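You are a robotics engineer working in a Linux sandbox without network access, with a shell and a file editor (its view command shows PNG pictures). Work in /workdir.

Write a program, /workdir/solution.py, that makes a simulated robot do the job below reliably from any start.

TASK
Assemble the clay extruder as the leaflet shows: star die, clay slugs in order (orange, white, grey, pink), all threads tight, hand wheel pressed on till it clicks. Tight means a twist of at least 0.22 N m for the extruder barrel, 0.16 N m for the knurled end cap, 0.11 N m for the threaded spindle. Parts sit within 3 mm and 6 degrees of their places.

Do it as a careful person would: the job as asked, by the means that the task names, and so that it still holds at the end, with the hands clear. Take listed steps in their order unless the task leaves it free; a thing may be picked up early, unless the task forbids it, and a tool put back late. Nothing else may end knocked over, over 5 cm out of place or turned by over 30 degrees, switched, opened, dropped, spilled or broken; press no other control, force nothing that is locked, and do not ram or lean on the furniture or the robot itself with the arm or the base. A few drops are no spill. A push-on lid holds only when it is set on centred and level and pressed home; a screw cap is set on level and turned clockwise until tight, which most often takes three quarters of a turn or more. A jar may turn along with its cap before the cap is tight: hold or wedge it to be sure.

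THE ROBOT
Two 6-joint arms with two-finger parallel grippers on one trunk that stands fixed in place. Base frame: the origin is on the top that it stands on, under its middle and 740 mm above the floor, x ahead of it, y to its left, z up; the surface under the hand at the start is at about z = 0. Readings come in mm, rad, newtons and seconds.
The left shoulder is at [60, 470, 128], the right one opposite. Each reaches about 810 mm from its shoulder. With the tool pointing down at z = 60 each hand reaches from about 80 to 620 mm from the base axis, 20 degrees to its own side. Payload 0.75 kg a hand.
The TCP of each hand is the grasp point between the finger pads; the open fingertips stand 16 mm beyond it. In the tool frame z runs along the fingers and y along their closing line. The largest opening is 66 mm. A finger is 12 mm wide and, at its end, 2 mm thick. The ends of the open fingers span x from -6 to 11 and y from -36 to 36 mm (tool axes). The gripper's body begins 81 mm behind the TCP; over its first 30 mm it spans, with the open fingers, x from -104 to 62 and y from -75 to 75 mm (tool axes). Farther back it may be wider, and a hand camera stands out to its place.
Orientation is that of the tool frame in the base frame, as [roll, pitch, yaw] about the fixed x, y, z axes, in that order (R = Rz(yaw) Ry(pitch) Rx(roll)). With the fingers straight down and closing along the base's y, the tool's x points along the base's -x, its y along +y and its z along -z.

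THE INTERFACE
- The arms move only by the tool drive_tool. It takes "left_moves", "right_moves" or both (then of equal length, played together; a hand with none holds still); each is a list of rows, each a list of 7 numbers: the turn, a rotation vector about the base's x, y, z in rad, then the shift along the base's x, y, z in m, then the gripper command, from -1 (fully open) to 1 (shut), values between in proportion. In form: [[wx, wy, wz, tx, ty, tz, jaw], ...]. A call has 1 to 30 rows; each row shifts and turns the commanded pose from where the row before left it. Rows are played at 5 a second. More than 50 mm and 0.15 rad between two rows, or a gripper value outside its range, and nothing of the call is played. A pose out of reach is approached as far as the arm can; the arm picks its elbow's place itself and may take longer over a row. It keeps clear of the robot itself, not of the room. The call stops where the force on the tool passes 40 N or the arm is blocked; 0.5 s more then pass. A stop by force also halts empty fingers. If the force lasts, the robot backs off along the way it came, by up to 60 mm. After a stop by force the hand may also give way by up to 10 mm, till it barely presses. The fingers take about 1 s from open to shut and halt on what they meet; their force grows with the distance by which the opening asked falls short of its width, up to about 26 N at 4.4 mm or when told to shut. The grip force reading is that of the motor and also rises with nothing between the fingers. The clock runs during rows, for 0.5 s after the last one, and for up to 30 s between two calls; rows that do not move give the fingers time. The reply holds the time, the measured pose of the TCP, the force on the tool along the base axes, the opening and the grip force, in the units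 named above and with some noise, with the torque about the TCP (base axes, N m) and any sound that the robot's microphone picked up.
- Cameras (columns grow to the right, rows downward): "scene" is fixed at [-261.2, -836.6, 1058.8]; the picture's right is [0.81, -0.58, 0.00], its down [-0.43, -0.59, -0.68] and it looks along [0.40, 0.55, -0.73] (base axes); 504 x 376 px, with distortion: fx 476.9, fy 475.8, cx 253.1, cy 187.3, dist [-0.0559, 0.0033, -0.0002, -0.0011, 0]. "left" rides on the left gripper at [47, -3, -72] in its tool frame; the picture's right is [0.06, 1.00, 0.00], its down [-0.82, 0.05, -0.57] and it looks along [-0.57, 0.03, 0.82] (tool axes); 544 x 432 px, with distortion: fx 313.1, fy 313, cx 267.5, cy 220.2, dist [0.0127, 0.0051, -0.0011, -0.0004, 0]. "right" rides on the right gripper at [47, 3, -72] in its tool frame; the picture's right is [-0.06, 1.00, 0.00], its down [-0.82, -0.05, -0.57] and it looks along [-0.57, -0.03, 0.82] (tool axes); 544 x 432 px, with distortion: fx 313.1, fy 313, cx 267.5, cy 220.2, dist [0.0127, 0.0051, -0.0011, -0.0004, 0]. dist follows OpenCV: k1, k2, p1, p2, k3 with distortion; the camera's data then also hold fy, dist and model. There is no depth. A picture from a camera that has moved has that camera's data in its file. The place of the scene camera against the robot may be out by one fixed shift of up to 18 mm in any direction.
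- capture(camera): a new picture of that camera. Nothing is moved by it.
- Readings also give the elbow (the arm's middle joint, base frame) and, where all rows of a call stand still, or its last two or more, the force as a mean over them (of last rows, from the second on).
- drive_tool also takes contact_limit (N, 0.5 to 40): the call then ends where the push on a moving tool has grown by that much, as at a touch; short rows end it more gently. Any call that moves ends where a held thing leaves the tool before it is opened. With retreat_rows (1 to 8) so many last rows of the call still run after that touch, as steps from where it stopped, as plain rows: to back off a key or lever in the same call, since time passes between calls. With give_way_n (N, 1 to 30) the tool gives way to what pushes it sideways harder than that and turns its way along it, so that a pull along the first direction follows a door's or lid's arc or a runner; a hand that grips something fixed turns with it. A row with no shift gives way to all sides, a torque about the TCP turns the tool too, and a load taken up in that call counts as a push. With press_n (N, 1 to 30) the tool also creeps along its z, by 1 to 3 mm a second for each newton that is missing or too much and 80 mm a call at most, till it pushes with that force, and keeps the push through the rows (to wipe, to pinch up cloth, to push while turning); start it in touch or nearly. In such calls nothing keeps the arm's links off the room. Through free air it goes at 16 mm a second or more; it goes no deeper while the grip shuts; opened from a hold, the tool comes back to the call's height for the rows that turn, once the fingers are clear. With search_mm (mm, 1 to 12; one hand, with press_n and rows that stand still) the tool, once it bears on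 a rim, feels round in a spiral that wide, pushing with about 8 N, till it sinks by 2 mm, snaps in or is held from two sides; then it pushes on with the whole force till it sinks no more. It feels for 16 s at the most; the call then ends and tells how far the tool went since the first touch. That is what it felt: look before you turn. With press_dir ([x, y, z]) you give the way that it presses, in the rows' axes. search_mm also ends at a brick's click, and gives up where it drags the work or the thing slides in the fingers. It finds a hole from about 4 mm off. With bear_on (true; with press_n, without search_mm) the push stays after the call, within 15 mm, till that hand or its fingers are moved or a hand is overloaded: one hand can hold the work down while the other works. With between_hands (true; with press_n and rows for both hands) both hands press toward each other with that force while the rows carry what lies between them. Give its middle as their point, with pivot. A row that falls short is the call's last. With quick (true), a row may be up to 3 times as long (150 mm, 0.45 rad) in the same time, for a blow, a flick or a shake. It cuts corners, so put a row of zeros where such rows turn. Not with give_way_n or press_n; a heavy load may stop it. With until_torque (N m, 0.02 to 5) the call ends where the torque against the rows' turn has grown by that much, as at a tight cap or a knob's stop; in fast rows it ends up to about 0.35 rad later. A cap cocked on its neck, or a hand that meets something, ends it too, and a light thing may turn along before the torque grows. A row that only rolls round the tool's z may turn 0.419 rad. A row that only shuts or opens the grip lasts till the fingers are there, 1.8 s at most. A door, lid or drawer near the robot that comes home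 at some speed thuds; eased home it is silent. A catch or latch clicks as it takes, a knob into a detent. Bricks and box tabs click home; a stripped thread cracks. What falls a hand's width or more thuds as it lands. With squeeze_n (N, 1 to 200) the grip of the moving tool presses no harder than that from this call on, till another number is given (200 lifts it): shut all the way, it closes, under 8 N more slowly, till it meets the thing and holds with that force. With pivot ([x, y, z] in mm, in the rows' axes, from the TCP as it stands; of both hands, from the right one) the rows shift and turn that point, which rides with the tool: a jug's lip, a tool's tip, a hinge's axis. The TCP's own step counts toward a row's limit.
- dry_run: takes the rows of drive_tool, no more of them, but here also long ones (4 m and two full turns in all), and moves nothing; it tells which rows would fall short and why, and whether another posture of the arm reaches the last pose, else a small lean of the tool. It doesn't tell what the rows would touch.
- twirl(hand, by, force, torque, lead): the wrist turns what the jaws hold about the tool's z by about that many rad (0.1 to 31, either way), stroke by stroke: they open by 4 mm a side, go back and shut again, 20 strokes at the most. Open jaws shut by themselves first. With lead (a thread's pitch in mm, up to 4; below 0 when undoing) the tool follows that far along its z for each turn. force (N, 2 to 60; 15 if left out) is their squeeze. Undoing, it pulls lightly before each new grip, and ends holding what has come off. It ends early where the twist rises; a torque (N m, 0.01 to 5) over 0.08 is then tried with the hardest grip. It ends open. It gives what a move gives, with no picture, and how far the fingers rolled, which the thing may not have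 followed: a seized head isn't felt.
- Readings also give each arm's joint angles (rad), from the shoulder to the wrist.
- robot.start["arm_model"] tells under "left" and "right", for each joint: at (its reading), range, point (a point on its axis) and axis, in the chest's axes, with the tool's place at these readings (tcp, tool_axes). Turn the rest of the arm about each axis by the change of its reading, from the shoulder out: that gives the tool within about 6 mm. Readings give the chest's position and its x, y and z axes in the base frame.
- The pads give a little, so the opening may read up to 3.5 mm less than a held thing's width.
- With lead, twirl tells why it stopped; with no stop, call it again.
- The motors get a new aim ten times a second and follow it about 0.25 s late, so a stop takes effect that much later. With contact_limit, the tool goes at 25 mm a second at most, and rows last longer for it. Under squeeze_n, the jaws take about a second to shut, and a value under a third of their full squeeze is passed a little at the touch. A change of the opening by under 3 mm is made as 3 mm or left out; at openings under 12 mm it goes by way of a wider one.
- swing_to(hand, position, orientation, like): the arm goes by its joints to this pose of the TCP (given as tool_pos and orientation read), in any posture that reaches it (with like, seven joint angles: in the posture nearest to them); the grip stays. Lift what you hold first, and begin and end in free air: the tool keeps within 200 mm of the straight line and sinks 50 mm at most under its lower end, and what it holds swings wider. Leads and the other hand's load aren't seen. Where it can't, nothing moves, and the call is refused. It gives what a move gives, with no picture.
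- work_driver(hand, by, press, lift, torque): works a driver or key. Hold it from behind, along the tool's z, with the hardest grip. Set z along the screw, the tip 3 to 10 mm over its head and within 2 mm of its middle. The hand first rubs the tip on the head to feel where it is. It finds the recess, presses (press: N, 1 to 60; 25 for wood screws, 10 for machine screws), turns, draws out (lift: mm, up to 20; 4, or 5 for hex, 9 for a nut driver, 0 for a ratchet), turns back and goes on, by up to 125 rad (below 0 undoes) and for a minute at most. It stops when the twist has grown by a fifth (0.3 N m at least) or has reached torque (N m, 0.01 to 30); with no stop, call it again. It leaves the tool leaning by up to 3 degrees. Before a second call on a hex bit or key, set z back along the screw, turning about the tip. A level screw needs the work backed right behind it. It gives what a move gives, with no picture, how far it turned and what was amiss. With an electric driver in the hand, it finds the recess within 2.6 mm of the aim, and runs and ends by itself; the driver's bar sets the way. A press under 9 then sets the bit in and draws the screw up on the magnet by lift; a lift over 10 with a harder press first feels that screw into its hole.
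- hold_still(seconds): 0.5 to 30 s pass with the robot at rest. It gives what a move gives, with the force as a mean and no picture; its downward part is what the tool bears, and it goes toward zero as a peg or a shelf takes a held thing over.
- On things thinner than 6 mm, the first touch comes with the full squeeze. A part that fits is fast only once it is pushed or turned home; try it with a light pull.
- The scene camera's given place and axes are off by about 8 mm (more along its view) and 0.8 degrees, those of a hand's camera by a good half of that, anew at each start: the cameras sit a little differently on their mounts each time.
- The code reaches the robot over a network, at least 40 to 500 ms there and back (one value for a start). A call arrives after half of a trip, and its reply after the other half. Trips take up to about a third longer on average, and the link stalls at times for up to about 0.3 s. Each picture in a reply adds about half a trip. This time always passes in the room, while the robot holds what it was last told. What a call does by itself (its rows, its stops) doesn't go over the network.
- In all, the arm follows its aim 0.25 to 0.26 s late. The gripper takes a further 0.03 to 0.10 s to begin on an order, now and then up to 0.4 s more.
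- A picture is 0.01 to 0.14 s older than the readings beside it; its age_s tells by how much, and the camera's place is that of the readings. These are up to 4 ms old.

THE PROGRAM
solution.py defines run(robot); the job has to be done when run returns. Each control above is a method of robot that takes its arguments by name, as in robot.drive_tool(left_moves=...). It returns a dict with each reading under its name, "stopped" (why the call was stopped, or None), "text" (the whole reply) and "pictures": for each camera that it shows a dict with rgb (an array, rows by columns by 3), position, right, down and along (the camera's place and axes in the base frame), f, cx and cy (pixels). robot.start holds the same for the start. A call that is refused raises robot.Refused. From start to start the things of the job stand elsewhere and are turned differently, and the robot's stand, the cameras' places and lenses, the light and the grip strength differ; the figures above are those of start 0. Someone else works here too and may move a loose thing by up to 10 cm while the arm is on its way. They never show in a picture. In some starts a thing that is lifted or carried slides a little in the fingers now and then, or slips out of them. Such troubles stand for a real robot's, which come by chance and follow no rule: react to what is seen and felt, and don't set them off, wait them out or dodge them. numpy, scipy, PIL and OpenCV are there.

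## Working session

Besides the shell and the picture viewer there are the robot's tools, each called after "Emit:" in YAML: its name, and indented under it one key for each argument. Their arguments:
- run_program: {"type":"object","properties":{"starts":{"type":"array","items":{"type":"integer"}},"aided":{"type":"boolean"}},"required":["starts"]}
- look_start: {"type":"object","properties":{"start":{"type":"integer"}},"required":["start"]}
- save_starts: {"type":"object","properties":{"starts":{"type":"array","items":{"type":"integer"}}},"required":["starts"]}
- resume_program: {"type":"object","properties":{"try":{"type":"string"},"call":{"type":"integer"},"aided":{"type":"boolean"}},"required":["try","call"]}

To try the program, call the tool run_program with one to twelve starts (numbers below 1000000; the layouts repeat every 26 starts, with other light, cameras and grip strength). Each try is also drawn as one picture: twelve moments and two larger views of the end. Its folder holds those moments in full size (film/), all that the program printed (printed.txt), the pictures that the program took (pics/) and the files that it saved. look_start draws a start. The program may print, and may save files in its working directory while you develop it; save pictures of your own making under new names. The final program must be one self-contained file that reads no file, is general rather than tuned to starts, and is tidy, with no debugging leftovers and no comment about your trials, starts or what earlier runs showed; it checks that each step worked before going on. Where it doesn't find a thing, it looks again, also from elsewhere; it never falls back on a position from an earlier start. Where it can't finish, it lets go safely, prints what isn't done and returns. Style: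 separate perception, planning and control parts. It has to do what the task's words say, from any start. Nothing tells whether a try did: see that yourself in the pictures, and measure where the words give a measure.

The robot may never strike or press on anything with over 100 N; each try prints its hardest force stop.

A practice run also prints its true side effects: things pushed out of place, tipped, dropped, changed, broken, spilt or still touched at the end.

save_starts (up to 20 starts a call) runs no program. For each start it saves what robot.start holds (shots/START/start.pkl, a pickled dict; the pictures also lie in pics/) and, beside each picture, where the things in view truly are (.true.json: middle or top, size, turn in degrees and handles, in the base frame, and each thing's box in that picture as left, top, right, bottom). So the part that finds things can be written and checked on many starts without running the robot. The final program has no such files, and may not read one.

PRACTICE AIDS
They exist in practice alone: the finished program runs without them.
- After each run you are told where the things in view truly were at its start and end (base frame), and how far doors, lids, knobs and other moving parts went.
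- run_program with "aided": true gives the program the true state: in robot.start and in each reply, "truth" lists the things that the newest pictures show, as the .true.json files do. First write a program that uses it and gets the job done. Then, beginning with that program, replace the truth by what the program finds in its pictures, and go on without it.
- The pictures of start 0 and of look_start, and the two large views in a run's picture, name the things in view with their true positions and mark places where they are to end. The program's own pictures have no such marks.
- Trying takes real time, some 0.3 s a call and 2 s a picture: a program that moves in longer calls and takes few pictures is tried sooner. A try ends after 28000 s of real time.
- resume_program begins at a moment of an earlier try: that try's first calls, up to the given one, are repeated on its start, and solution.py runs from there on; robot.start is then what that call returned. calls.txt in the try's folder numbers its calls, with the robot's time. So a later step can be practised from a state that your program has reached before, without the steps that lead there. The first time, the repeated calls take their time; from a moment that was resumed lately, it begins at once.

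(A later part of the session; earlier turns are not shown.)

Emit:
run_program:
  starts: [115,116,117,118,119,120,121,122,123,124]

```text
start 115: the program ran to its end; ended at 1418 s after 663 calls; force stops 0; side effects: none; picture: runs/063_start115/film.png
truly, at the start (base frame, mm): cast extruder stand middle [345.0, 63.0, 31.0], turned 0.0 degrees; six-sided die holder middle [291.0, 160.0, 27.0], turned -90.0 degrees; star die middle [216.0, 66.0, 14.0], turned 172.0 degrees; orange clay slug middle [275.0, -274.0, 17.0], turned -27.0 degrees; white clay slug middle [320.0, -159.0, 17.0], turned 124.0 degrees; grey clay slug middle [199.0, 17.0, 14.0], turned -29.0 degrees; pink clay slug middle [471.0, -183.0, 17.0], turned -27.0 degrees; extruder piston middle [346.0, -340.0, 18.0], turned 117.0 degrees; extruder barrel middle [469.0, -16.0, 26.0], turned -176.0 degrees; knurled end cap middle [473.0, -107.0, 21.0], turned 101.0 degrees; threaded spindle middle [450.0, -354.0, 20.0], turned -34.0 degrees; hand wheel middle [406.0, 337.0, 19.0], turned -126.0 degrees; extruder ware board middle [371.0, 0.0, 5.0], turned -90.0 degrees; spindle block middle [441.0, -270.0, 32.0], turned -90.0 degrees; square die middle [291.0, 325.0, 14.0], turned -90.0 degrees; clay extruder leaflet middle [644.0, 0.0, 133.0], turned -90.0 degrees
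truly, at the end (base frame, mm): cast extruder stand middle [299.0, -155.0, 31.0], turned 18.0 degrees; six-sided die holder middle [299.0, -155.0, 55.0], turned -164.0 degrees; knurled end cap middle [299.0, -155.0, 159.0], turned 109.0 degrees; threaded spindle middle [299.0, -155.0, 200.0], turned 15.0 degrees; hand wheel middle [299.0, -155.0, 252.0], turned 162.0 degrees; square die middle [290.0, 323.0, 14.0], turned -90.0 degrees; spindle block middle [439.0, -273.0, 32.0], turned -90.0 degrees; sealed red paint pot middle [666.0, -427.0, 31.0], turned -78.0 degrees; terracotta pinch bowl middle [666.0, 503.0, 26.0], turned -90.0 degrees
The extruder is assembled.

start 116: the program ran to its end; ended at 1302 s after 607 calls; force stops 0; side effects: none; picture: runs/063_start116/film.png
truly, at the start (base frame, mm): cast extruder stand middle [374.0, 8.0, 31.0], turned 30.0 degrees; six-sided die holder middle [150.0, 159.0, 18.0], turned 39.0 degrees; star die middle [138.0, -20.0, 5.0], turned -66.0 degrees; orange clay slug middle [219.0, -316.0, 17.0], turned 22.0 degrees; white clay slug middle [320.0, -278.0, 17.0], turned 172.0 degrees; grey clay slug middle [285.0, -122.0, 17.0], turned -148.0 degrees; pink clay slug middle [433.0, -151.0, 17.0], turned 153.0 degrees; extruder piston middle [332.0, -211.0, 18.0], turned -19.0 degrees; extruder barrel middle [507.0, 80.0, 26.0], turned -154.0 degrees; knurled end cap middle [480.0, 179.0, 21.0], turned 6.0 degrees; threaded spindle middle [390.0, -363.0, 20.0], turned -54.0 degrees; hand wheel middle [394.0, 277.0, 19.0], turned 28.0 degrees; spindle block middle [441.0, -270.0, 32.0], turned -90.0 degrees; extruder ware board middle [371.0, 0.0, 5.0], turned -90.0 degrees; clay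 extruder leaflet middle [650.0, -23.0, 133.0], turned -90.0 degrees; sealed green paint pot middle [691.0, -347.0, 31.0], turned -78.0 degrees
truly, at the end (base frame, mm): cast extruder stand middle [314.0, -123.0, 31.0], turned 30.0 degrees; six-sided die holder middle [314.0, -123.0, 55.0], turned 29.0 degrees; extruder barrel middle [314.0, -123.0, 110.0], turned -29.0 degrees; knurled end cap middle [314.0, -123.0, 159.0], turned -56.0 degrees; hand wheel middle [314.0, -123.0, 252.0], turned -32.0 degrees; square die middle [290.0, 323.0, 14.0], turned -90.0 degrees; spindle block middle [437.0, -274.0, 32.0], turned -90.0 degrees; sealed red paint pot middle [666.0, -427.0, 31.0], turned -78.0 degrees
The extruder is assembled.

start 117: the program ran to its end; ended at 1299 s after 603 calls; force stops 0; side effects: none; picture: runs/063_start117/film.png
truly, at the start (base frame, mm): cast extruder stand middle [351.0, -50.0, 31.0], turned -90.0 degrees; six-sided die holder middle [291.0, 110.0, 27.0], turned -90.0 degrees; star die middle [159.0, 7.0, 5.0], turned -93.0 degrees; orange clay slug middle [112.0, -353.0, 8.0], turned -92.0 degrees; white clay slug middle [262.0, -233.0, 17.0], turned -166.0 degrees; grey clay slug middle [185.0, -338.0, 8.0], turned 99.0 degrees; pink clay slug middle [499.0, -116.0, 17.0], turned 25.0 degrees; extruder piston middle [356.0, -323.0, 18.0], turned 25.0 degrees; extruder barrel middle [471.0, -51.0, 26.0], turned -91.0 degrees; knurled end cap middle [433.0, -176.0, 21.0], turned 22.0 degrees; threaded spindle middle [508.0, -287.0, 20.0], turned -103.0 degrees; hand wheel middle [525.0, 223.0, 19.0], turned 22.0 degrees; extruder ware board middle [371.0, -50.0, 5.0], turned -90.0 degrees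; spindle block middle [441.0, -320.0, 32.0], turned -90.0 degrees; clay extruder leaflet middle [644.0, -50.0, 133.0], turned -90.0 degrees
truly, at the end (base frame, mm): cast extruder stand middle [275.0, -132.0, 31.0], turned -88.0 degrees; six-sided die holder middle [275.0, -132.0, 55.0], turned -29.0 degrees; extruder barrel middle [275.0, -132.0, 110.0], turned -57.0 degrees; knurled end cap middle [275.0, -132.0, 159.0], turned 43.0 degrees; hand wheel middle [275.0, -132.0, 252.0], turned -98.0 degrees; spindle block middle [437.0, -322.0, 32.0], turned -90.0 degrees; square die middle [290.0, 274.0, 14.0], turned -90.0 degrees; sealed red paint pot middle [666.0, -477.0, 31.0], turned -78.0 degrees; terracotta pinch bowl middle [666.0, 453.0, 26.0], turned -90.0 degrees
The extruder is assembled.

start 118: the program ran to its end; ended at 1383 s after 691 calls; force stops 0; side effects: none; picture: runs/063_start118/film.png
truly, at the start (base frame, mm): cast extruder stand middle [351.0, 0.0, 31.0], turned -90.0 degrees; six-sided die holder middle [291.0, 160.0, 27.0], turned -90.0 degrees; star die middle [196.0, 269.0, 10.0], turned -61.0 degrees; orange clay slug middle [286.0, -104.0, 17.0], turned 11.0 degrees; white clay slug middle [148.0, -184.0, 8.0], turned -65.0 degrees; grey clay slug middle [274.0, -321.0, 17.0], turned 18.0 degrees; pink clay slug middle [442.0, -30.0, 17.0], turned 73.0 degrees; extruder piston middle [352.0, -299.0, 18.0], turned -170.0 degrees; extruder barrel middle [482.0, 154.0, 26.0], turned 80.0 degrees; knurled end cap middle [500.0, -127.0, 21.0], turned 51.0 degrees; threaded spindle middle [375.0, -397.0, 20.0], turned -119.0 degrees; hand wheel middle [449.0, 326.0, 19.0], turned 26.0 degrees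; spindle block middle [441.0, -270.0, 32.0], turned -90.0 degrees; extruder ware board middle [371.0, 0.0, 5.0], turned -90.0 degrees; square die middle [291.0, 325.0, 14.0], turned -90.0 degrees; clay extruder leaflet middle [644.0, 0.0, 133.0], turned -90.0 degrees
truly, at the end (base frame, mm): cast extruder stand middle [282.0, -138.0, 31.0], turned -93.0 degrees; six-sided die holder middle [282.0, -138.0, 55.0], turned -154.0 degrees; extruder barrel middle [282.0, -138.0, 110.0], turned -96.0 degrees; knurled end cap middle [282.0, -138.0, 159.0], turned 49.0 degrees; threaded spindle middle [282.0, -138.0, 200.0], turned -16.0 degrees; hand wheel middle [282.0, -138.0, 252.0], turned -47.0 degrees; square die middle [290.0, 324.0, 14.0], turned -90.0 degrees; spindle block middle [437.0, -273.0, 32.0], turned -89.0 degrees; sealed red paint pot middle [666.0, -427.0, 31.0], turned -78.0 degrees; terracotta pinch bowl middle [666.0, 503.0, 26.0], turned -90.0 degrees
Trouble with 'screw the spindle tight': the spindle slipped out of the right hand
The extruder is assembled.

start 119: the program ran to its end; ended at 1429 s after 634 calls; force stops 0; side effects: none; picture: runs/063_start119/film.png
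truly, at the start (base frame, mm): cast extruder stand middle [362.0, 61.0, 31.0], turned -1.0 degrees; six-sided die holder middle [291.0, 160.0, 27.0], turned -90.0 degrees; star die middle [224.0, 249.0, 14.0], turned 101.0 degrees; orange clay slug middle [242.0, -70.0, 17.0], turned -5.0 degrees; white clay slug middle [216.0, -314.0, 17.0], turned 26.0 degrees; grey clay slug middle [297.0, -249.0, 17.0], turned -45.0 degrees; pink clay slug middle [344.0, -169.0, 17.0], turned 31.0 degrees; extruder piston middle [350.0, -392.0, 18.0], turned -152.0 degrees; extruder barrel middle [456.0, -80.0, 26.0], turned 177.0 degrees; knurled end cap middle [409.0, -171.0, 21.0], turned -39.0 degrees; threaded spindle middle [379.0, -319.0, 20.0], turned -67.0 degrees; hand wheel middle [408.0, 359.0, 19.0], turned -160.0 degrees; extruder ware board middle [371.0, 0.0, 5.0], turned -90.0 degrees; spindle block middle [441.0, -270.0, 32.0], turned -90.0 degrees; square die middle [291.0, 325.0, 14.0], turned -90.0 degrees; clay extruder leaflet middle [645.0, 28.0, 133.0], turned -90.0 degrees
truly, at the end (base frame, mm): cast extruder stand middle [291.0, -140.0, 31.0], turned 10.0 degrees; six-sided die holder middle [290.0, -140.0, 55.0], turned -112.0 degrees; extruder barrel middle [290.0, -140.0, 110.0], turned -4.0 degrees; knurled end cap middle [290.0, -140.0, 159.0], turned -32.0 degrees; threaded spindle middle [290.0, -140.0, 200.0], turned -1.0 degrees; hand wheel middle [290.0, -140.0, 252.0], turned 129.0 degrees; square die middle [290.0, 323.0, 14.0], turned -90.0 degrees; spindle block middle [436.0, -274.0, 32.0], turned -86.0 degrees; sealed red paint pot middle [666.0, -427.0, 31.0], turned -78.0 degrees; terracotta pinch bowl middle [666.0, 503.0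, 26.0], turned -90.0 degrees
Trouble with 'put the white slug in': the white slug slipped out of the right hand
The extruder is assembled.

start 120: the program ran to its end; ended at 1570 s after 706 calls; force stops 0; side effects: none; picture: runs/063_start120/film.png
truly, at the start (base frame, mm): cast extruder stand middle [355.0, 166.0, 31.0], turned 174.0 degrees; six-sided die holder middle [133.0, 183.0, 18.0], turned -95.0 degrees; star die middle [241.0, 61.0, 14.0], turned -16.0 degrees; orange clay slug middle [240.0, -135.0, 17.0], turned -72.0 degrees; white clay slug middle [320.0, -321.0, 17.0], turned -126.0 degrees; grey clay slug middle [124.0, -27.0, 8.0], turned 121.0 degrees; pink clay slug middle [461.0, -84.0, 17.0], turned 35.0 degrees; extruder piston middle [356.0, -254.0, 18.0], turned -155.0 degrees; extruder barrel middle [470.0, 142.0, 26.0], turned 137.0 degrees; knurled end cap middle [362.0, -169.0, 21.0], turned 50.0 degrees; threaded spindle middle [487.0, -359.0, 20.0], turned -47.0 degrees; hand wheel middle [360.0, 332.0, 19.0], turned -52.0 degrees; spindle block middle [441.0, -270.0, 32.0], turned -90.0 degrees; extruder ware board middle [371.0, 0.0, 5.0], turned -90.0 degrees; square die middle [291.0, 325.0, 14.0], turned -90.0 degrees; clay extruder leaflet middle [644.0, 0.0, 133.0], turned -90.0 degrees
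truly, at the end (base frame, mm): cast extruder stand middle [305.0, -142.0, 31.0], turned 158.0 degrees; six-sided die holder middle [305.0, -142.0, 55.0], turned -83.0 degrees; extruder barrel middle [305.0, -142.0, 110.0], turned -37.0 degrees; knurled end cap middle [305.0, -142.0, 159.0], turned 103.0 degrees; threaded spindle middle [305.0, -142.0, 200.0], turned -19.0 degrees; hand wheel middle [305.0, -142.0, 252.0], turned -124.0 degrees; square die middle [291.0, 322.0, 14.0], turned -90.0 degrees; spindle block middle [439.0, -274.0, 32.0], turned -90.0 degrees; sealed red paint pot middle [666.0, -427.0, 31.0], turned -78.0 degrees
The extruder is assembled.

start 121: the program ran to its end; ended at 1273 s after 622 calls; force stops 0; side effects: none; picture: runs/063_start121/film.png
truly, at the start (base frame, mm): cast extruder stand middle [351.0, 0.0, 31.0], turned -90.0 degrees; six-sided die holder middle [291.0, 160.0, 27.0], turned -90.0 degrees; star die middle [151.0, 34.0, 5.0], turned 121.0 degrees; orange clay slug middle [322.0, -344.0, 17.0], turned 155.0 degrees; white clay slug middle [215.0, -265.0, 17.0], turned -10.0 degrees; grey clay slug middle [222.0, -20.0, 17.0], turned 139.0 degrees; pink clay slug middle [464.0, -134.0, 17.0], turned -139.0 degrees; extruder piston middle [328.0, -281.0, 18.0], turned -25.0 degrees; extruder barrel middle [451.0, 105.0, 26.0], turned 174.0 degrees; knurled end cap middle [458.0, -14.0, 21.0], turned -139.0 degrees; threaded spindle middle [437.0, -372.0, 20.0], turned -158.0 degrees; hand wheel middle [485.0, 225.0, 19.0], turned -58.0 degrees; spindle block middle [441.0, -270.0, 32.0], turned -90.0 degrees; extruder ware board middle [371.0, 0.0, 5.0], turned -90.0 degrees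; square die middle [291.0, 325.0, 14.0], turned -90.0 degrees; clay extruder leaflet middle [648.0, 25.0, 133.0], turned -89.0 degrees
truly, at the end (base frame, mm): cast extruder stand middle [307.0, -158.0, 31.0], turned -90.0 degrees; six-sided die holder middle [307.0, -158.0, 55.0], turned -151.0 degrees; extruder barrel middle [307.0, -158.0, 110.0], turned -99.0 degrees; knurled end cap middle [307.0, -158.0, 159.0], turned -144.0 degrees; threaded spindle middle [307.0, -158.0, 200.0], turned -50.0 degrees; hand wheel middle [307.0, -158.0, 252.0], turned -133.0 degrees; spindle block middle [439.0, -272.0, 32.0], turned -90.0 degrees; sealed red paint pot middle [666.0, -427.0, 31.0], turned -78.0 degrees
The extruder is assembled.

start 122: the program ran to its end; ended at 1441 s after 625 calls; force stops 0; side effects: none; picture: runs/063_start122/film.png
truly, at the start (base frame, mm): cast extruder stand middle [356.0, -40.0, 31.0], turned 84.0 degrees; six-sided die holder middle [288.0, 83.0, 27.0], turned -88.0 degrees; star die middle [228.0, 189.0, 14.0], turned -80.0 degrees; orange clay slug middle [205.0, 52.0, 17.0], turned -169.0 degrees; white clay slug middle [263.0, -268.0, 17.0], turned -86.0 degrees; grey clay slug middle [311.0, -369.0, 17.0], turned -58.0 degrees; pink clay slug middle [378.0, -251.0, 17.0], turned -48.0 degrees; extruder piston middle [357.0, -444.0, 18.0], turned -2.0 degrees; extruder barrel middle [503.0, 3.0, 26.0], turned 114.0 degrees; knurled end cap middle [346.0, -184.0, 21.0], turned 167.0 degrees; threaded spindle middle [416.0, -438.0, 20.0], turned 101.0 degrees; hand wheel middle [431.0, 222.0, 19.0], turned 24.0 degrees; spindle block middle [449.0, -343.0, 32.0], turned -88.0 degrees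; extruder ware board middle [372.0, -75.0, 5.0], turned -88.0 degrees; square die middle [283.0, 248.0, 14.0], turned -88.0 degrees; clay extruder leaflet middle [644.0, -50.0, 133.0], turned -90.0 degrees
truly, at the end (base frame, mm): cast extruder stand middle [305.0, -152.0, 31.0], turned 84.0 degrees; six-sided die holder middle [305.0, -152.0, 55.0], turned -158.0 degrees; extruder barrel middle [305.0, -152.0, 110.0], turned -37.0 degrees; knurled end cap middle [305.0, -152.0, 159.0], turned 176.0 degrees; threaded spindle middle [305.0, -152.0, 200.0], turned 124.0 degrees; hand wheel middle [305.0, -152.0, 252.0], turned -36.0 degrees; spindle block middle [446.0, -345.0, 32.0], turned -89.0 degrees; square die middle [283.0, 247.0, 14.0], turned -88.0 degrees; sealed red paint pot middle [666.0, -477.0, 31.0], turned -78.0 degrees
The extruder is assembled.

start 123: the program ran to its end; ended at 1787 s after 889 calls; force stops 0; side effects: none; picture: runs/063_start123/film.png
truly, at the start (base frame, mm): cast extruder stand middle [351.0, 0.0, 31.0], turned -90.0 degrees; six-sided die holder middle [291.0, 160.0, 27.0], turned -90.0 degrees; star die middle [149.0, -61.0, 5.0], turned -64.0 degrees; orange clay slug middle [182.0, -160.0, 8.0], turned -42.0 degrees; white clay slug middle [242.0, -192.0, 17.0], turned 10.0 degrees; grey clay slug middle [259.0, -271.0, 17.0], turned 93.0 degrees; pink clay slug middle [485.0, 18.0, 17.0], turned -159.0 degrees; extruder piston middle [340.0, -120.0, 18.0], turned -92.0 degrees; extruder barrel middle [392.0, 145.0, 26.0], turned 152.0 degrees; knurled end cap middle [486.0, 140.0, 21.0], turned 0.0 degrees; threaded spindle middle [400.0, -379.0, 20.0], turned 141.0 degrees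; hand wheel middle [440.0, 341.0, 19.0], turned 139.0 degrees; spindle block middle [441.0, -270.0, 32.0], turned -90.0 degrees; square die middle [291.0, 325.0, 14.0], turned -90.0 degrees; extruder ware board middle [371.0, 0.0, 5.0], turned -90.0 degrees; clay extruder leaflet middle [644.0, 0.0, 133.0], turned -90.0 degrees
truly, at the end (base frame, mm): cast extruder stand middle [285.0, -140.0, 31.0], turned -89.0 degrees; six-sided die holder middle [285.0, -140.0, 55.0], turned -150.0 degrees; extruder barrel middle [285.0, -140.0, 110.0], turned -66.0 degrees; knurled end cap middle [285.0, -140.0, 159.0], turned -38.0 degrees; hand wheel middle [285.0, -140.0, 252.0], turned 68.0 degrees; square die middle [290.0, 324.0, 14.0], turned -90.0 degrees; spindle block middle [438.0, -274.0, 32.0], turned -90.0 degrees; terracotta pinch bowl middle [666.0, 503.0, 26.0], turned -90.0 degrees; sealed red paint pot middle [666.0, -427.0, 31.0], turned -78.0 degrees
Trouble with 'put the orange slug in': the orange slug slipped out of the right hand
Trouble with 'put the orange slug in': the orange slug slipped out of the right hand
Trouble with 'put the pink slug in': the pink slug slipped out of the left hand
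Trouble with 'screw the cap tight': the cap slipped out of the right hand
The extruder is assembled.

start 124: the program ran to its end; ended at 1322 s after 667 calls; force stops 0; side effects: none; picture: runs/063_start124/film.png
truly, at the start (base frame, mm): cast extruder stand middle [351.0, 0.0, 31.0], turned -90.0 degrees; six-sided die holder middle [291.0, 160.0, 27.0], turned -90.0 degrees; star die middle [241.0, -21.0, 14.0], turned -28.0 degrees; orange clay slug middle [236.0, -91.0, 17.0], turned -72.0 degrees; white clay slug middle [113.0, -98.0, 8.0], turned 99.0 degrees; grey clay slug middle [319.0, -161.0, 17.0], turned -105.0 degrees; pink clay slug middle [392.0, 112.0, 17.0], turned 177.0 degrees; extruder piston middle [339.0, -403.0, 18.0], turned -12.0 degrees; extruder barrel middle [497.0, 8.0, 26.0], turned 15.0 degrees; knurled end cap middle [503.0, -158.0, 21.0], turned -20.0 degrees; threaded spindle middle [567.0, -229.0, 14.0], turned -122.0 degrees; hand wheel middle [493.0, 231.0, 19.0], turned 8.0 degrees; extruder ware board middle [371.0, 0.0, 5.0], turned -90.0 degrees; spindle block middle [441.0, -270.0, 32.0], turned -90.0 degrees; clay extruder leaflet middle [644.0, 0.0, 133.0], turned -90.0 degrees
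truly, at the end (base frame, mm): cast extruder stand middle [336.0, -137.0, 31.0], turned -92.0 degrees; six-sided die holder middle [336.0, -137.0, 55.0], turned -154.0 degrees; extruder barrel middle [336.0, -137.0, 110.0], turned 109.0 degrees; knurled end cap middle [336.0, -137.0, 159.0], turned 21.0 degrees; threaded spindle middle [336.0, -137.0, 200.0], turned 30.0 degrees; hand wheel middle [336.0, -137.0, 252.0], turned -79.0 degrees; square die middle [291.0, 324.0, 14.0], turned -90.0 degrees; spindle block middle [438.0, -273.0, 32.0], turned -90.0 degrees; sealed red paint pot middle [666.0, -427.0, 31.0], turned -78.0 degrees; terracotta pinch bowl middle [666.0, 503.0, 26.0], turned -90.0 degrees
The extruder is assembled.
```

```bash
cd /workdir; cp solution.py dev/final_063.py; ls runs/063_start123 runs/063_start123/film; ls runs/063_start123/pics | wc -l
```

```text
runs/063_start123:
calls.txt
film
film.png
pics
printed.txt
solution.py

runs/063_start123/film:
00_0s.png
01_51s.png
02_122s.png
03_175s.png
04_273s.png
05_425s.png
06_652s.png
07_853s.png
08_1052s.png
09_1229s.png
10_1518s.png
11_1787s.png
420
```

View /workdir/runs/063_start123/film.png

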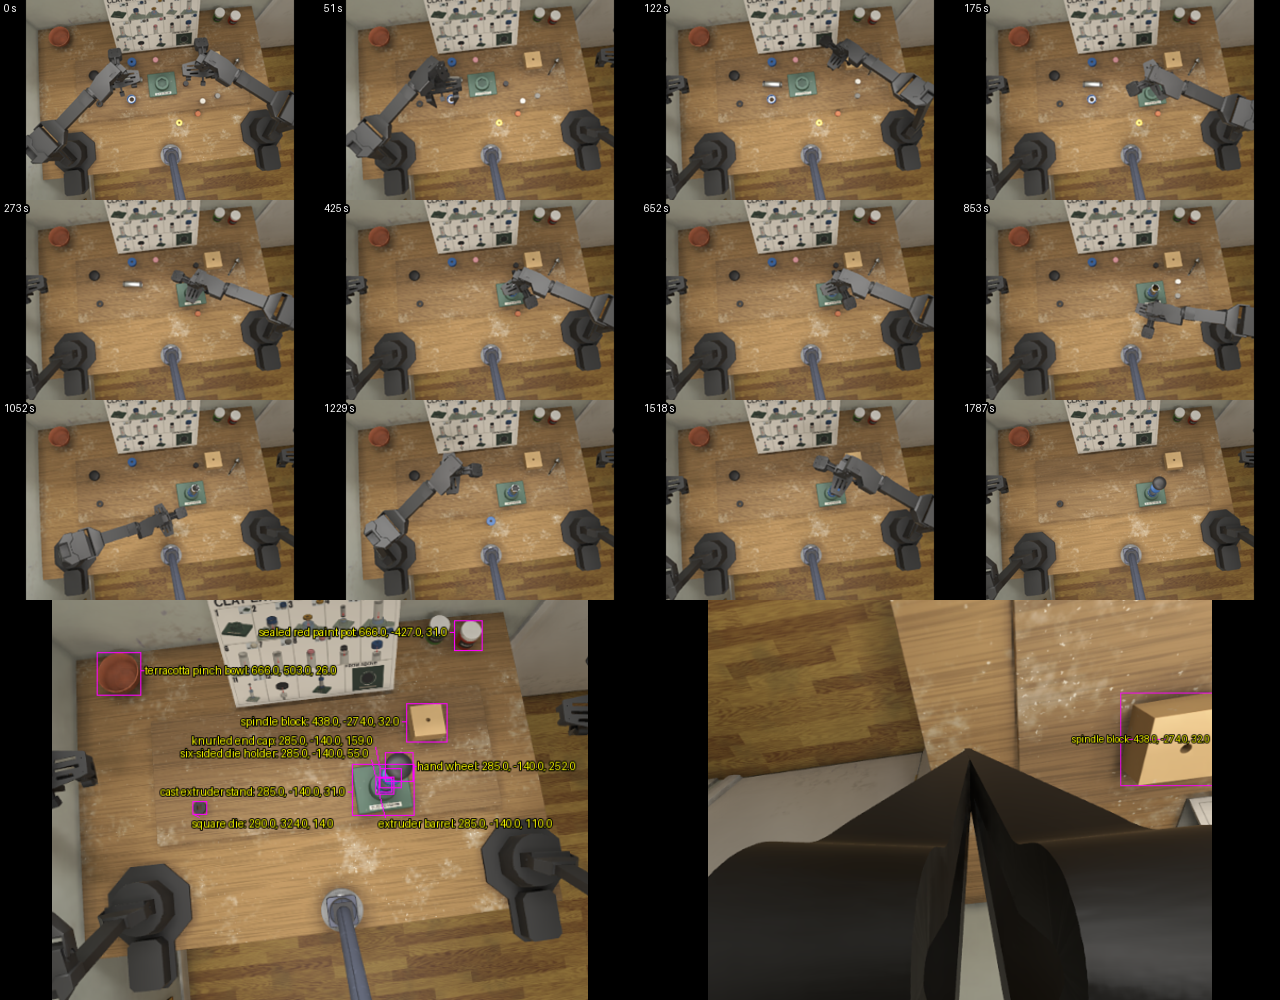

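```bash
cd /workdir/runs; for s in 12; do echo "== $s"; grep -v "settle\|fits\|SHORT" 062_start$s/log.txt | cut -c1-260 | head -60; done; cat ../dev/data.py | head -60
```

```text
== 12
FOUND shift [-2.58 -1.69 -0.  ] stand q0.54 ; block q0.96 ; holder q0.75 ; cap q0.85 ; star die q0.83 ; orange slug q0.69 ; pink slug q0.73 ; wheel q1.22 ; square die q0.93 ; piston q1.08 ; white slug q0.84 ; grey slug q0.73 ; barrel q0.67 ; spindle q0.48 !![-
CHECKPOINT s01 call 34 t 28.2 cpu 30 09:08:40
DONE find the parts
slide [371.8    6.73   8.73] [ 310.   -120.      8.73] ['grey slug']
relay grey slug tool [ 282.6 -122.5   29.2] tilt 0.0 yaw -120.0 held [ 1.5  0.  20.5] tilt 0.0 yaw 180.0 51
hover grey slug right [ 282.2 -124.7   80.2] tilt 0.5 yaw -120.2 seen [ 282.2 -123.2    8.7] tilt 0.0 yaw 60.0 moved [0.34 0.54 0.05] q 0.77 T[285, -122, 17] y-148 t0 [9, 25]
  gripped 26.7 2.6 held [ 1.1  0.1 20.5] tilt 0.2 yaw -180.0 T[286, -123, 17] y-148 t0 [9, 25]
  in hand [ 0.2 -0.1 19.1] tilt 1.0 yaw -180.0 [-0.02  0.01 -1.  ] 0.59 opening 26.7 at [ 282.1 -126.5   49.6] tilt 2.2 yaw 59.8 T[285, -124, 57] y-148 t1 [49, 66]
set down grey slug standing [ 170. -180.    0.] tilt 0.0 yaw 75.0 [ 170.  -180.1   19.1] tilt 1.0 yaw -105.0
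INJECT grey slug [ 171.6 -176.2   35.9] tilt 1.1 yaw 74.9
TROUBLE bring the stand within reach the grey slug was dropped on purpose 
FOUND shift [-2.82 -1.49 -0.  ] stand q0.57 ; block q0.97 ; holder q0.79 ; cap q0.92 ; star die q0.84 ; orange slug q0.59 ; pink slug q0.78 ; wheel q1.21 ; square die q0.90 ; piston q1.06 ; white slug q0.75 ; grey slug q0.66 ; barrel q0.72 ; spindle q0.46 
slide [371.19   7.88  10.51] [ 310.   -120.     10.51] []
hover stand right [370.1   6.7 107.7] tilt 9.3 yaw -115.0 seen [371.3   5.2  10.6] tilt 0.0 yaw 28.1 moved [ 0.08 -2.72  0.13] q 0.51 T[374, 8, 31] y30 t0 [9, 53]
  push 154.09994219425099 tool [360.4 -14.2  56.7] tilt 12.3 yaw -115.3 F [7.1, 12.6, 3.2] M [-0.09, 0.06, -0.07] op 0.0 [ 5.25 11.07]
  TRUTH MOVED stand [367.0, -5.0, 31.0] 0 -> [355.0, -29.0, 31.0] 0 calls 91 92
  push 134.4082638484331 tool [348.1 -38.5  57.1] tilt 11.0 yaw -115.1 F [8.5, 14.2, 4.7] M [-0.1, 0.09, -0.01] op 0.0 [4.64 9.91]
  TRUTH MOVED stand [355.0, -29.0, 31.0] 0 -> [343.0, -53.0, 31.0] 0 calls 92 93
  push 107.15200463008364 tool [335.4 -62.6  57.5] tilt 10.6 yaw -115.1 F [7.5, 17.0, 3.2] M [-0.02, -0.03, -0.01] op 0.0 [4.46 9.49]
  TRUTH MOVED stand [343.0, -53.0, 31.0] 0 -> [332.0, -79.0, 31.0] 0 calls 93 94
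  push 79.92193459602922 tool [324.9 -88.8  57.9] tilt 10.0 yaw -115.5 F [8.2, 17.4, 4.5] M [-0.05, 0.04, 0.0] op 0.0 [4.38 8.98]
  TRUTH MOVED stand [332.0, -79.0, 31.0] 0 -> [321.0, -104.0, 31.0] 0 calls 94 95
  push 51.76970360789132 tool [ 313.4 -114.6   58.5] tilt 10.1 yaw -115.4 F [8.8, 17.8, 5.0] M [-0.02, 0.02, 0.04] op 0.0 [4.34 9.09]
  TRUTH MOVED stand [321.0, -104.0, 31.0] 0 -> [313.0, -125.0, 31.0] 0 calls 95 96
  push 23.575088660480567 tool [ 304.5 -135.5   58.9] tilt 10.3 yaw -115.5 F [8.1, 16.9, 4.6] M [-0.06, -0.01, 0.02] op 0.0 [4.48 9.2 ]
  eased tool [ 304.6 -135.4   58.6] tilt 8.8 yaw -115.5 F [-0.44, 4.88, 10.03] M [-0.03, -0.02, 0.01] op 0.0 [3.51 8.01]
  out tool [ 303.9 -147.2   90.1] tilt 6.2 yaw -116.6 F [0.0, 0.9, -1.9] M [0.01, 0.04, 0.02] op 0.0 [2.58 5.62]
  out tool [ 306.1 -136.7  108.3] tilt 10.3 yaw -115.9 F [-0.1, -0.9, -1.5] M [0.0, -0.01, -0.03] op 0.0 [4.57 9.12]
FOUND shift [-2.02  0.   -0.  ] stand q0.91 
CHECKPOINT s02 call 105 t 215.8 cpu 49 09:10:31
DONE bring the stand within reach
relay holder tool [147.9 157.3  37.3] tilt 0.0 yaw 108.0 held [ 1.5  0.  37. ] tilt 0.0 yaw 180.0 66.0
hover holder left [149.9 156.8  90.5] tilt 0.2 yaw 107.9 seen [147.3 159.1  -0.2] tilt 0.0 yaw -71.2 moved [-0.12  0.33 -0.49] q 0.97 T[149, 159, 18] y39 t0 [0, 35]
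  gripped 42.6 17.5 held [ 0.5  0.  36. ] tilt 0.2 yaw 179.9 T[150, 159, 18] y39 t0 [0, 35]
  in hand [ 0.   0.2 35.7] tilt 0.3 yaw 179.9 [ 0.  0. -1.] 0.82 opening 42.6 at [147.1 162.5  42.5] tilt 0.8 yaw -71.9 T[149, 161, 60] y39 t1 [43, 78]
  shine 1722.8745727539062 56.161033630371094 21
  hex yaw 9.1 T[149, 161, 60] y39 t1 [43, 78]
set down holder standing [250.  40.   9.] tilt 0.0 yaw -38.9 [249.9  39.7  44.7] tilt 0.3 yaw 120.0
INJECT holder [249.1  38.9  38.3] tilt 0.3 yaw -38.9
TROUBLE seat the die holder the holder was dropped on purpose 
FOUND shift [-2.82 -1.82 -0.  ] stand q0.51 ; block q1.07 ; holder q0.88 ; cap q0.89 ; star die q0.83 ; orange slug q0.65 ; pink slug q0.73 ; wheel q1.26 ; square die q0.93 ; piston q0.95 ; white slug q0.77 ; grey slug q0.72 ; barrel q0.62 ; spindle q0.49 
hover holder right [249.2  38.9  96.2] tilt 0.7 yaw -107.9 seen [249.5  37.5  10. ] tilt 0.0 yaw 72.0 moved [ 0.28 -0.82  0.85] q 1.02 T[252, 39, 27] y50 t0 [9, 44]
  gripped 42.6 19.1 held [ 1.2 -0.2 36.7] tilt 0.3 yaw -179.8 T[252, 39, 27] y50 t0 [9, 44]
  in hand [-0.8 -0.4 33.7] tilt 0.7 yaw -179.8 [ 0.01  0.01 -1.  ] 0.79 opening 42.6 at [249.5  36.3  47.9] tilt 1.2 yaw 71.7 T[252, 38, 64] y50 t1 [46, 82]
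  shine 1404.8252639770508 34.743526458740234 7
  hex yaw 18.7 T[252, 38, 64] y50 t1 [46, 82]
set down holder standing [ 150. -200.    0.] tilt 0.0 yaw 81.8 [ 149.9 -200.6   33.7] tilt 0.7 yaw -105.0
  in hand [-0.6 -0.4 33.6] tilt 0.7 yaw 173.2 [ 0.    0.01 -1.  ] 0.80 opening 42.6 at [ 151.1 -195.9   44.3] tilt 1.5 yaw 81.7 T[154, -195, 61] y53 t2 [43, 79]
hover holder right [ 150.7 -196.9   93.3] tilt 0.3 yaw -110.0 seen [ 149.8 -199.3    0.3] tilt 0.0 yaw 69.5 moved [-0.14 -0.66  0.33] q 0.95 T[153, -198, 18] y53 t0 [0, 35]
  gripped 41.9 18.1 held [ 2.   0.5 36.9] tilt 0.1 yaw 179.9 T[153, -199, 18] y54 t0 [0, 35]
  in hand [ 0.9 -0.4 35.5] tilt 0.9 yaw -179.8 [-0.    0.02 -1.  ] 0.82 opening 41.9 at [ 150.7 -203.3   43.7] tilt 1.4 yaw 68.8 T[153, -202, 61] y54 t1 [43, 78]
  shine 2239.263801574707 38.964027404785156 14
  hex yaw 22.8 T[153, -202, 61] y54 t1 [43, 78]
INJECT holder [277.2 -98.   94.2] tilt 0.0 yaw 57.3
TROUBLE seat the die holder the holder was dropped on purpose 
FOUND shift [-2.95 -1.85 -0.  ] stand q0.50 ; block q0.93 ; holder q0.59 ; cap q0.85 ; star die q0.82 ; orange slug q0.65 ; pink slug q0.73 ; wheel q1.21 ; square die q0.93 ; piston q0.99 ; white slug q0.80 ; grey slug q0.69 ; barrel q0.68 ; spindle q0.52 
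relay holder tool [219.  -49.   25.2] tilt 35.0 yaw -72.0 held [ 17.3   0.  -10.5] tilt 35.0 yaw 0.0 66.0
hover holder right [208.5 -20.6  65.3] tilt 35.5 yaw -71.9 seen [221.8 -57.5   8.7] tilt 0.0 yaw 0.0 moved [  0.26  -0.76 -34.99] q 0.03 T[224, -56, 27] y75 t180 [9, 44]
FOUND shift [-2.95 -1.85 -0.  ] holder q0.57 
relay holder tool [220.9 -50.   25.5] tilt 35.0 yaw -84.0 held [ 17.3   0.  -10.5] tilt 35.0 yaw 0.0 66.0
import sys,os,pickle,time,glob; sys.path.insert(0,'/workdir/dev')
from lib import *
np.set_printoptions(precision=2,suppress=True,linewidth=200)
def mk(c,d): o=c.__new__(c); o.__dict__.update(d); return o
def dec(pic):
    pic=dict(pic)
    if pic['rgb'].ndim<3: pic['rgb']=cv2.imdecode(pic['rgb'],1)
    return pic
def lv(f):
    """label, view, items, truth"""
    if not f.startswith('/'): f=glob.glob('/workdir/runs/'+f+'*.pkl')[0]
    label,pic,kd,q,o,items,truth=pickle.load(open(f,'rb'))
    return label,View(dec(pic),mk(Kinematics,kd),q,o),items,truth
def lw(f):
    """views, kins, scene, truth; a first survey gets calibrated (cached)"""
    if not f.startswith('/'): f=glob.glob('/workdir/runs/'+f+'*.pkl')[0]
    start,out,kd,sd,truth=pickle.load(open(f,'rb')); kins={s:mk(Kinematics,d) for s,d in kd.items()}
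    views=[View(dec(p),kins[s],q,o) for s,p,q,o in out]; sc=Scene(); sc.__dict__.update(sd); sc.ends_known=dict(sc.ends_known) if isinstance(sc.ends_known,dict) else {}
    if f.endswith('survey.pkl'):
        c=f[:-4]+'.cal'
        if not os.path.exists(c):
            pts=calibrate(views); pickle.dump(({s:(k.offsets,k.mount) for s,k in kins.items()},pts),open(c,'wb'))
        cal,pts=pickle.load(open(c,'rb'))
        for s,k in kins.items(): k.offsets,k.mount=cal[s]
        for v in views: v.place()
        sc.specks=pts
    return views,kins,sc,truth
def crop(v,c,half=40,size=300,draw=None,text=None):
    uv=v.project(np.array(c,float)); s=size/2/(half*v.focal[0]/np.linalg.norm(v.eye-c))
    M=np.array([[-s,0,size/2+s*uv[0]],[0,-s,size/2+s*uv[1]]])
    im=cv2.warpAffine(v.rgb[...,::-1],M,(size,size),flags=cv2.INTER_CUBIC)
    if draw is not None:
        for p in draw: cv2.circle(im,tuple(np.round((M@[*p,1])*16).astype(int)),12,(0,0,255),-1,cv2.LINE_AA,4)
    if text: cv2.putText(im,text,(3,13),0,0.45,(0,255,255),1)
    return im
def sheet(ims,cols,out='/workdir/out/a.png'):
    while len(ims)%cols: ims.append(ims[0]*0)
    cv2.imwrite(out,np.vstack([np.hstack(ims[i:i+cols]) for i in range(0,len(ims),cols)]))
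def name_of(label): return label.split('_',1)[1].replace('_',' ')
def lck(path):
    n,d,truth=pickle.load(open('/workdir/runs/'+path+'.ck','rb'))
    sc=Scene(); sc.__dict__.update(d['scene']); kins={s:mk(Kinematics,a['kin']) for s,a in d['arms'].items()}
    return sc,kins,truth
```

```bash
cd /workdir/runs; grep -v "settle\|fits\|SHORT" 062_start12/log.txt | cut -c1-230 | sed -n 60,130p | grep -v FOUND; ls 062_start12 | grep -i "holder" | head -60 | tr '\n' ' '; cat ../dev/a6.py
```

```text
relay holder tool [220.9 -50.   25.5] tilt 35.0 yaw -84.0 held [ 17.3   0.  -10.5] tilt 35.0 yaw 0.0 66.0
hover holder right [218.5 -17.8  69.1] tilt 34.7 yaw -84.1 seen [221.7 -57.4   8.7] tilt 0.0 yaw 0.0 moved [ -0.03   0.67 -35.35] q 0.02 T[224, -56, 27] y75 t180 [9, 44]
relay holder tool [220.8 -49.   25.4] tilt 35.0 yaw -84.0 held [ 17.3   0.  -10.5] tilt 35.0 yaw 0.0 66.0
hover holder right [215.8 -18.6  66. ] tilt 35.5 yaw -83.8 seen [221.9 -57.6   8.7] tilt 0.0 yaw 0.0 moved [  0.25  -0.4  -35.25] q 0.02 T[224, -56, 27] y75 t180 [9, 44]
relay holder tool [221.  -49.1  25.6] tilt 35.0 yaw -84.0 held [ 17.3   0.  -10.5] tilt 35.0 yaw 0.0 66.0
hover holder right [215.4 -18.7  67.1] tilt 35.4 yaw -83.6 seen [221.7 -57.4   8.6] tilt 0.0 yaw 0.0 moved [ -0.13  -0.18 -35.52] q 0.02 T[224, -56, 27] y75 t180 [9, 44]
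relay holder tool [219.1 -48.9  25.3] tilt 35.0 yaw -72.0 held [ 17.3   0.  -10.5] tilt 35.0 yaw 0.0 66.0
hover holder right [208.4 -19.4  66.3] tilt 35.5 yaw -71.4 seen [221.7 -57.5   8.6] tilt 0.0 yaw 0.0 moved [  0.13  -0.75 -35.13] q 0.02 T[224, -56, 27] y75 t180 [9, 44]
relay holder tool [220.5 -48.8  25.2] tilt 35.0 yaw -84.0 held [ 17.3   0.  -10.5] tilt 35.0 yaw 0.0 66.0
hover holder right [216.9 -17.4  64.2] tilt 35.6 yaw -83.7 seen [221.6 -57.5   8.7] tilt 0.0 yaw 0.0 moved [  0.27  -0.58 -35.02] q 0.02 T[224, -56, 27] y75 t180 [9, 44]
relay holder tool [221.1 -49.4  26.1] tilt 35.0 yaw -84.0 held [ 17.3   0.  -10.5] tilt 35.0 yaw 0.0 66.0
hover holder right [217.4 -19.4  65.9] tilt 35.3 yaw -83.7 seen [221.8 -57.7   8.7] tilt 0.0 yaw 0.0 moved [ -0.14  -0.13 -35.89] q 0.02 T[224, -56, 27] y75 t180 [9, 44]
relay holder tool [220.9 -48.8  25. ] tilt 35.0 yaw -84.0 held [ 17.3   0.  -10.5] tilt 35.0 yaw 0.0 66.0
hover holder right [216.2 -18.1  65.5] tilt 35.3 yaw -84.0 seen [221.7 -59.5  43.3] tilt 0.0 yaw -83.7 moved [-0.02 -2.54 -0.21] q 0.32 T[224, -56, 27] y75 t180 [9, 44]
  gripped 42.6 17.9 held [16.9 -0.2 -9.1] tilt 34.9 yaw -0.4 T[224, -56, 27] y75 t180 [9, 44]
  in hand [ 18.4   0.3 -18.2] tilt 24.5 yaw -0.4 [-0.41 -0.02  0.91] 0.32 opening 42.6 at [220.8 -56.9  94.3] tilt 10.9 yaw -84.4 T[224, -57, 70] y75 t180 [52, 87]
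  shine 0.0 0.0 0
  hex yaw 35.6 T[224, -57, 70] y75 t180 [52, 87]
set down holder as held [ 147.8 -206.9   40.6] tilt 24.5 yaw -104.6 [ 152.8 -189.2   22.4] tilt 0.0 yaw -105.0
  in hand [ 18.   -0.3 -17.3] tilt 26.3 yaw -0.4 [-0.44 -0.    0.9 ] 0.37 opening 42.6 at [ 149.1 -204.6   79. ] tilt 27.1 yaw -104.0 T[155, -192, 59] y51 t144 [28, 90]
TROUBLE seat the die holder the holder could not be taken squarely 
relay holder tool [ 151.9 -185.4   16.4] tilt 35.0 yaw -96.0 held [ 17.3   0.  -10.5] tilt 35.0 yaw 0.0 66.0
hover holder right [ 156.7 -154.5   58.8] tilt 35.1 yaw -95.5 seen [ 151.1 -192.9   -0.3] tilt 0.0 yaw 0.0 moved [  0.14   0.65 -35.18] q 0.01 T[154, -192, 18] y60 t180 [0, 35]
relay holder tool [ 152.3 -185.6   16.5] tilt 35.0 yaw -96.0 held [ 17.3   0.  -10.5] tilt 35.0 yaw 0.0 66.0
hover holder right [ 155.3 -155.    60.9] tilt 35.2 yaw -96.7 seen [ 151.2 -192.9   -0.3] tilt 0.0 yaw 0.0 moved [ -0.22   0.88 -35.34] q 0.02 T[154, -192, 18] y60 t180 [0, 35]
relay holder tool [ 152.2 -185.1   16. ] tilt 35.0 yaw -96.0 held [ 17.3   0.  -10.5] tilt 35.0 yaw 0.0 66.0
hover holder right [ 155.1 -155.6   58.9] tilt 34.8 yaw -95.9 seen [ 151.  -194.5   34.2] tilt 0.0 yaw -96.2 moved [-0.3  -1.27 -0.32] q 0.29 T[154, -192, 18] y60 t180 [0, 35]
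  gripped 42.9 17.3 held [ 17.7  -0.2 -10.7] tilt 34.7 yaw 0.1 T[152, -192, 18] y60 t180 [0, 35]
  in hand [ 18.8  -0.1 -15.3] tilt 28.2 yaw 0.3 [-0.47  0.    0.88] 0.54 opening 42.9 at [ 150.7 -194.4   79.7] tilt 7.4 yaw -96.5 T[153, -194, 58] y60 t179 [41, 76]
  shine 0.0 0.0 0
  hex yaw 23.5 T[153, -194, 58] y60 t179 [41, 76]
set down holder as held [ 147.9 -208.    40.9] tilt 28.2 yaw -105.3 [ 152.7 -189.8   25.5] tilt 0.0 yaw -105.0
  in hand [ 18.8  -0.  -15.5] tilt 28.3 yaw 0.3 [-0.47  0.    0.88] 0.55 opening 42.9 at [ 148.7 -205.9   75.2] tilt 28.6 yaw -105.0 T[155, -194, 57] y47 t145 [26, 88]
relay holder tool [ 152.  -194.    23.4] tilt 6.8 yaw -105.1 held [ 17.3   0.  -15.5] tilt 35.0 yaw 0.0 66.0
hover holder right [ 154.  -187.5   78.1] tilt 6.5 yaw -104.9 seen [ 148.7 -202.9   40.7] tilt 28.2 yaw -104.8 moved [ 0.55  5.98 -0.17] q 0.16 T[155, -192, 18] y58 t180 [0, 35]
relay holder tool [ 152.5 -185.2   16.5] tilt 35.0 yaw -96.0 held [ 17.3   0.  -10.5] tilt 35.0 yaw 0.0 66.0
hover holder right [ 156.1 -154.8   61.4] tilt 35.0 yaw -96.9 seen [ 151.6 -192.9   34.9] tilt 0.0 yaw -96.1 moved [-0.02  0.47 -0.15] q 0.30 T[155, -192, 18] y58 t180 [0, 35]
  gripped 43.2 17.8 held [ 17.3   0.4 -11.4] tilt 35.3 yaw 0.1 T[155, -192, 18] y58 t180 [0, 35]
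  in hand [ 18.5  -0.1 -15.6] tilt 24.5 yaw 0.3 [-0.41  0.02  0.91] 0.48 opening 43.2 at [ 152.1 -194.    81.1] tilt 11.2 yaw -96.5 T[154, -194, 60] y57 t179 [42, 77]
  shine 0.0 0.0 0
  hex yaw 23.5 T[154, -194, 60] y57 t179 [42, 77]
set down holder as held [ 148.4 -207.1   40.6] tilt 24.5 yaw -105.3 [ 153.1 -189.2   25.1] tilt 0.0 yaw -105.0
  in hand [ 18.5  -0.  -15.7] tilt 24.4 yaw 0.3 [-0.41  0.01  0.91] 0.44 opening 43.2 at [ 149.1 -205.4   73.4] tilt 24.6 yaw -105.2 T[155, -193, 55] y44 t145 [24, 87]
  TRUTH MOVED holder [155.0, -194.0, 24.0] 158 -> [164.0, -185.0, 18.0] 180 calls 850 851
relay holder tool [ 151.7 -194.    22.3] tilt 10.5 yaw -104.7 held [ 17.3   0.  -15.5] tilt 35.0 yaw 0.0 66.0
hover holder right [ 155.6 -184.6   76.9] tilt 10.2 yaw -104.5 seen [ 137.8 -207.3   22.1] tilt 90.0 yaw 42.5 moved [-10.61   0.54 -18.58] q 0.00 T[164, -185, 18] y42 t180 [0, 35]
v007_hover_holder.pkl v008_held_holder.pkl v010_hover_holder.pkl v011_held_holder.pkl v012_held_holder.pkl v013_hover_holder.pkl v014_held_holder.pkl v016_hover_holder.pkl v018_hover_holder.pkl v022_hover_holder.pkl v026_hover_holder.pkl v030_hover_holder.pkl v034_hover_holder.pkl v038_hover_holder.pkl v042_hover_holder.pkl v043_held_holder.pkl v044_held_holder.pkl v046_hover_holder.pkl v048_hover_holder.pkl v052_hover_holder.pkl v053_held_holder.pkl v054_held_holder.pkl v055_hover_holder.pkl v057_hover_holder.pkl v058_held_holder.pkl v059_held_holder.pkl v060_hover_holder.pkl v062_hover_holder.pkl v066_hover_holder.pkl v071_hover_holder.pkl v075_hover_holder.pkl v079_hover_holder.pkl v083_hover_holder.pkl v087_hover_holder.pkl v091_hover_holder.pkl v095_hover_holder.pkl v099_hover_holder.pkl from data import *
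ims=[]
for f in sys.argv[2:]:
    l,v,items,t=lv(sys.argv[1]+'/'+f); n,T=items[0]
    uv=visible_outline(SHAPES[n],T,v)[1]; c=apply(T,[0,0,height_of(n)/2]); half=max(30,height_of(n)*.7)
    ims+=[crop(v,c,half,300,text=f+l),crop(v,c,half,300,draw=uv)]
sheet(ims,4)
```

```bash
cd /workdir/dev; python3 a6.py 062_start12 v018 v042 v043 v044 v052 v053
```

```text
(no output)
```

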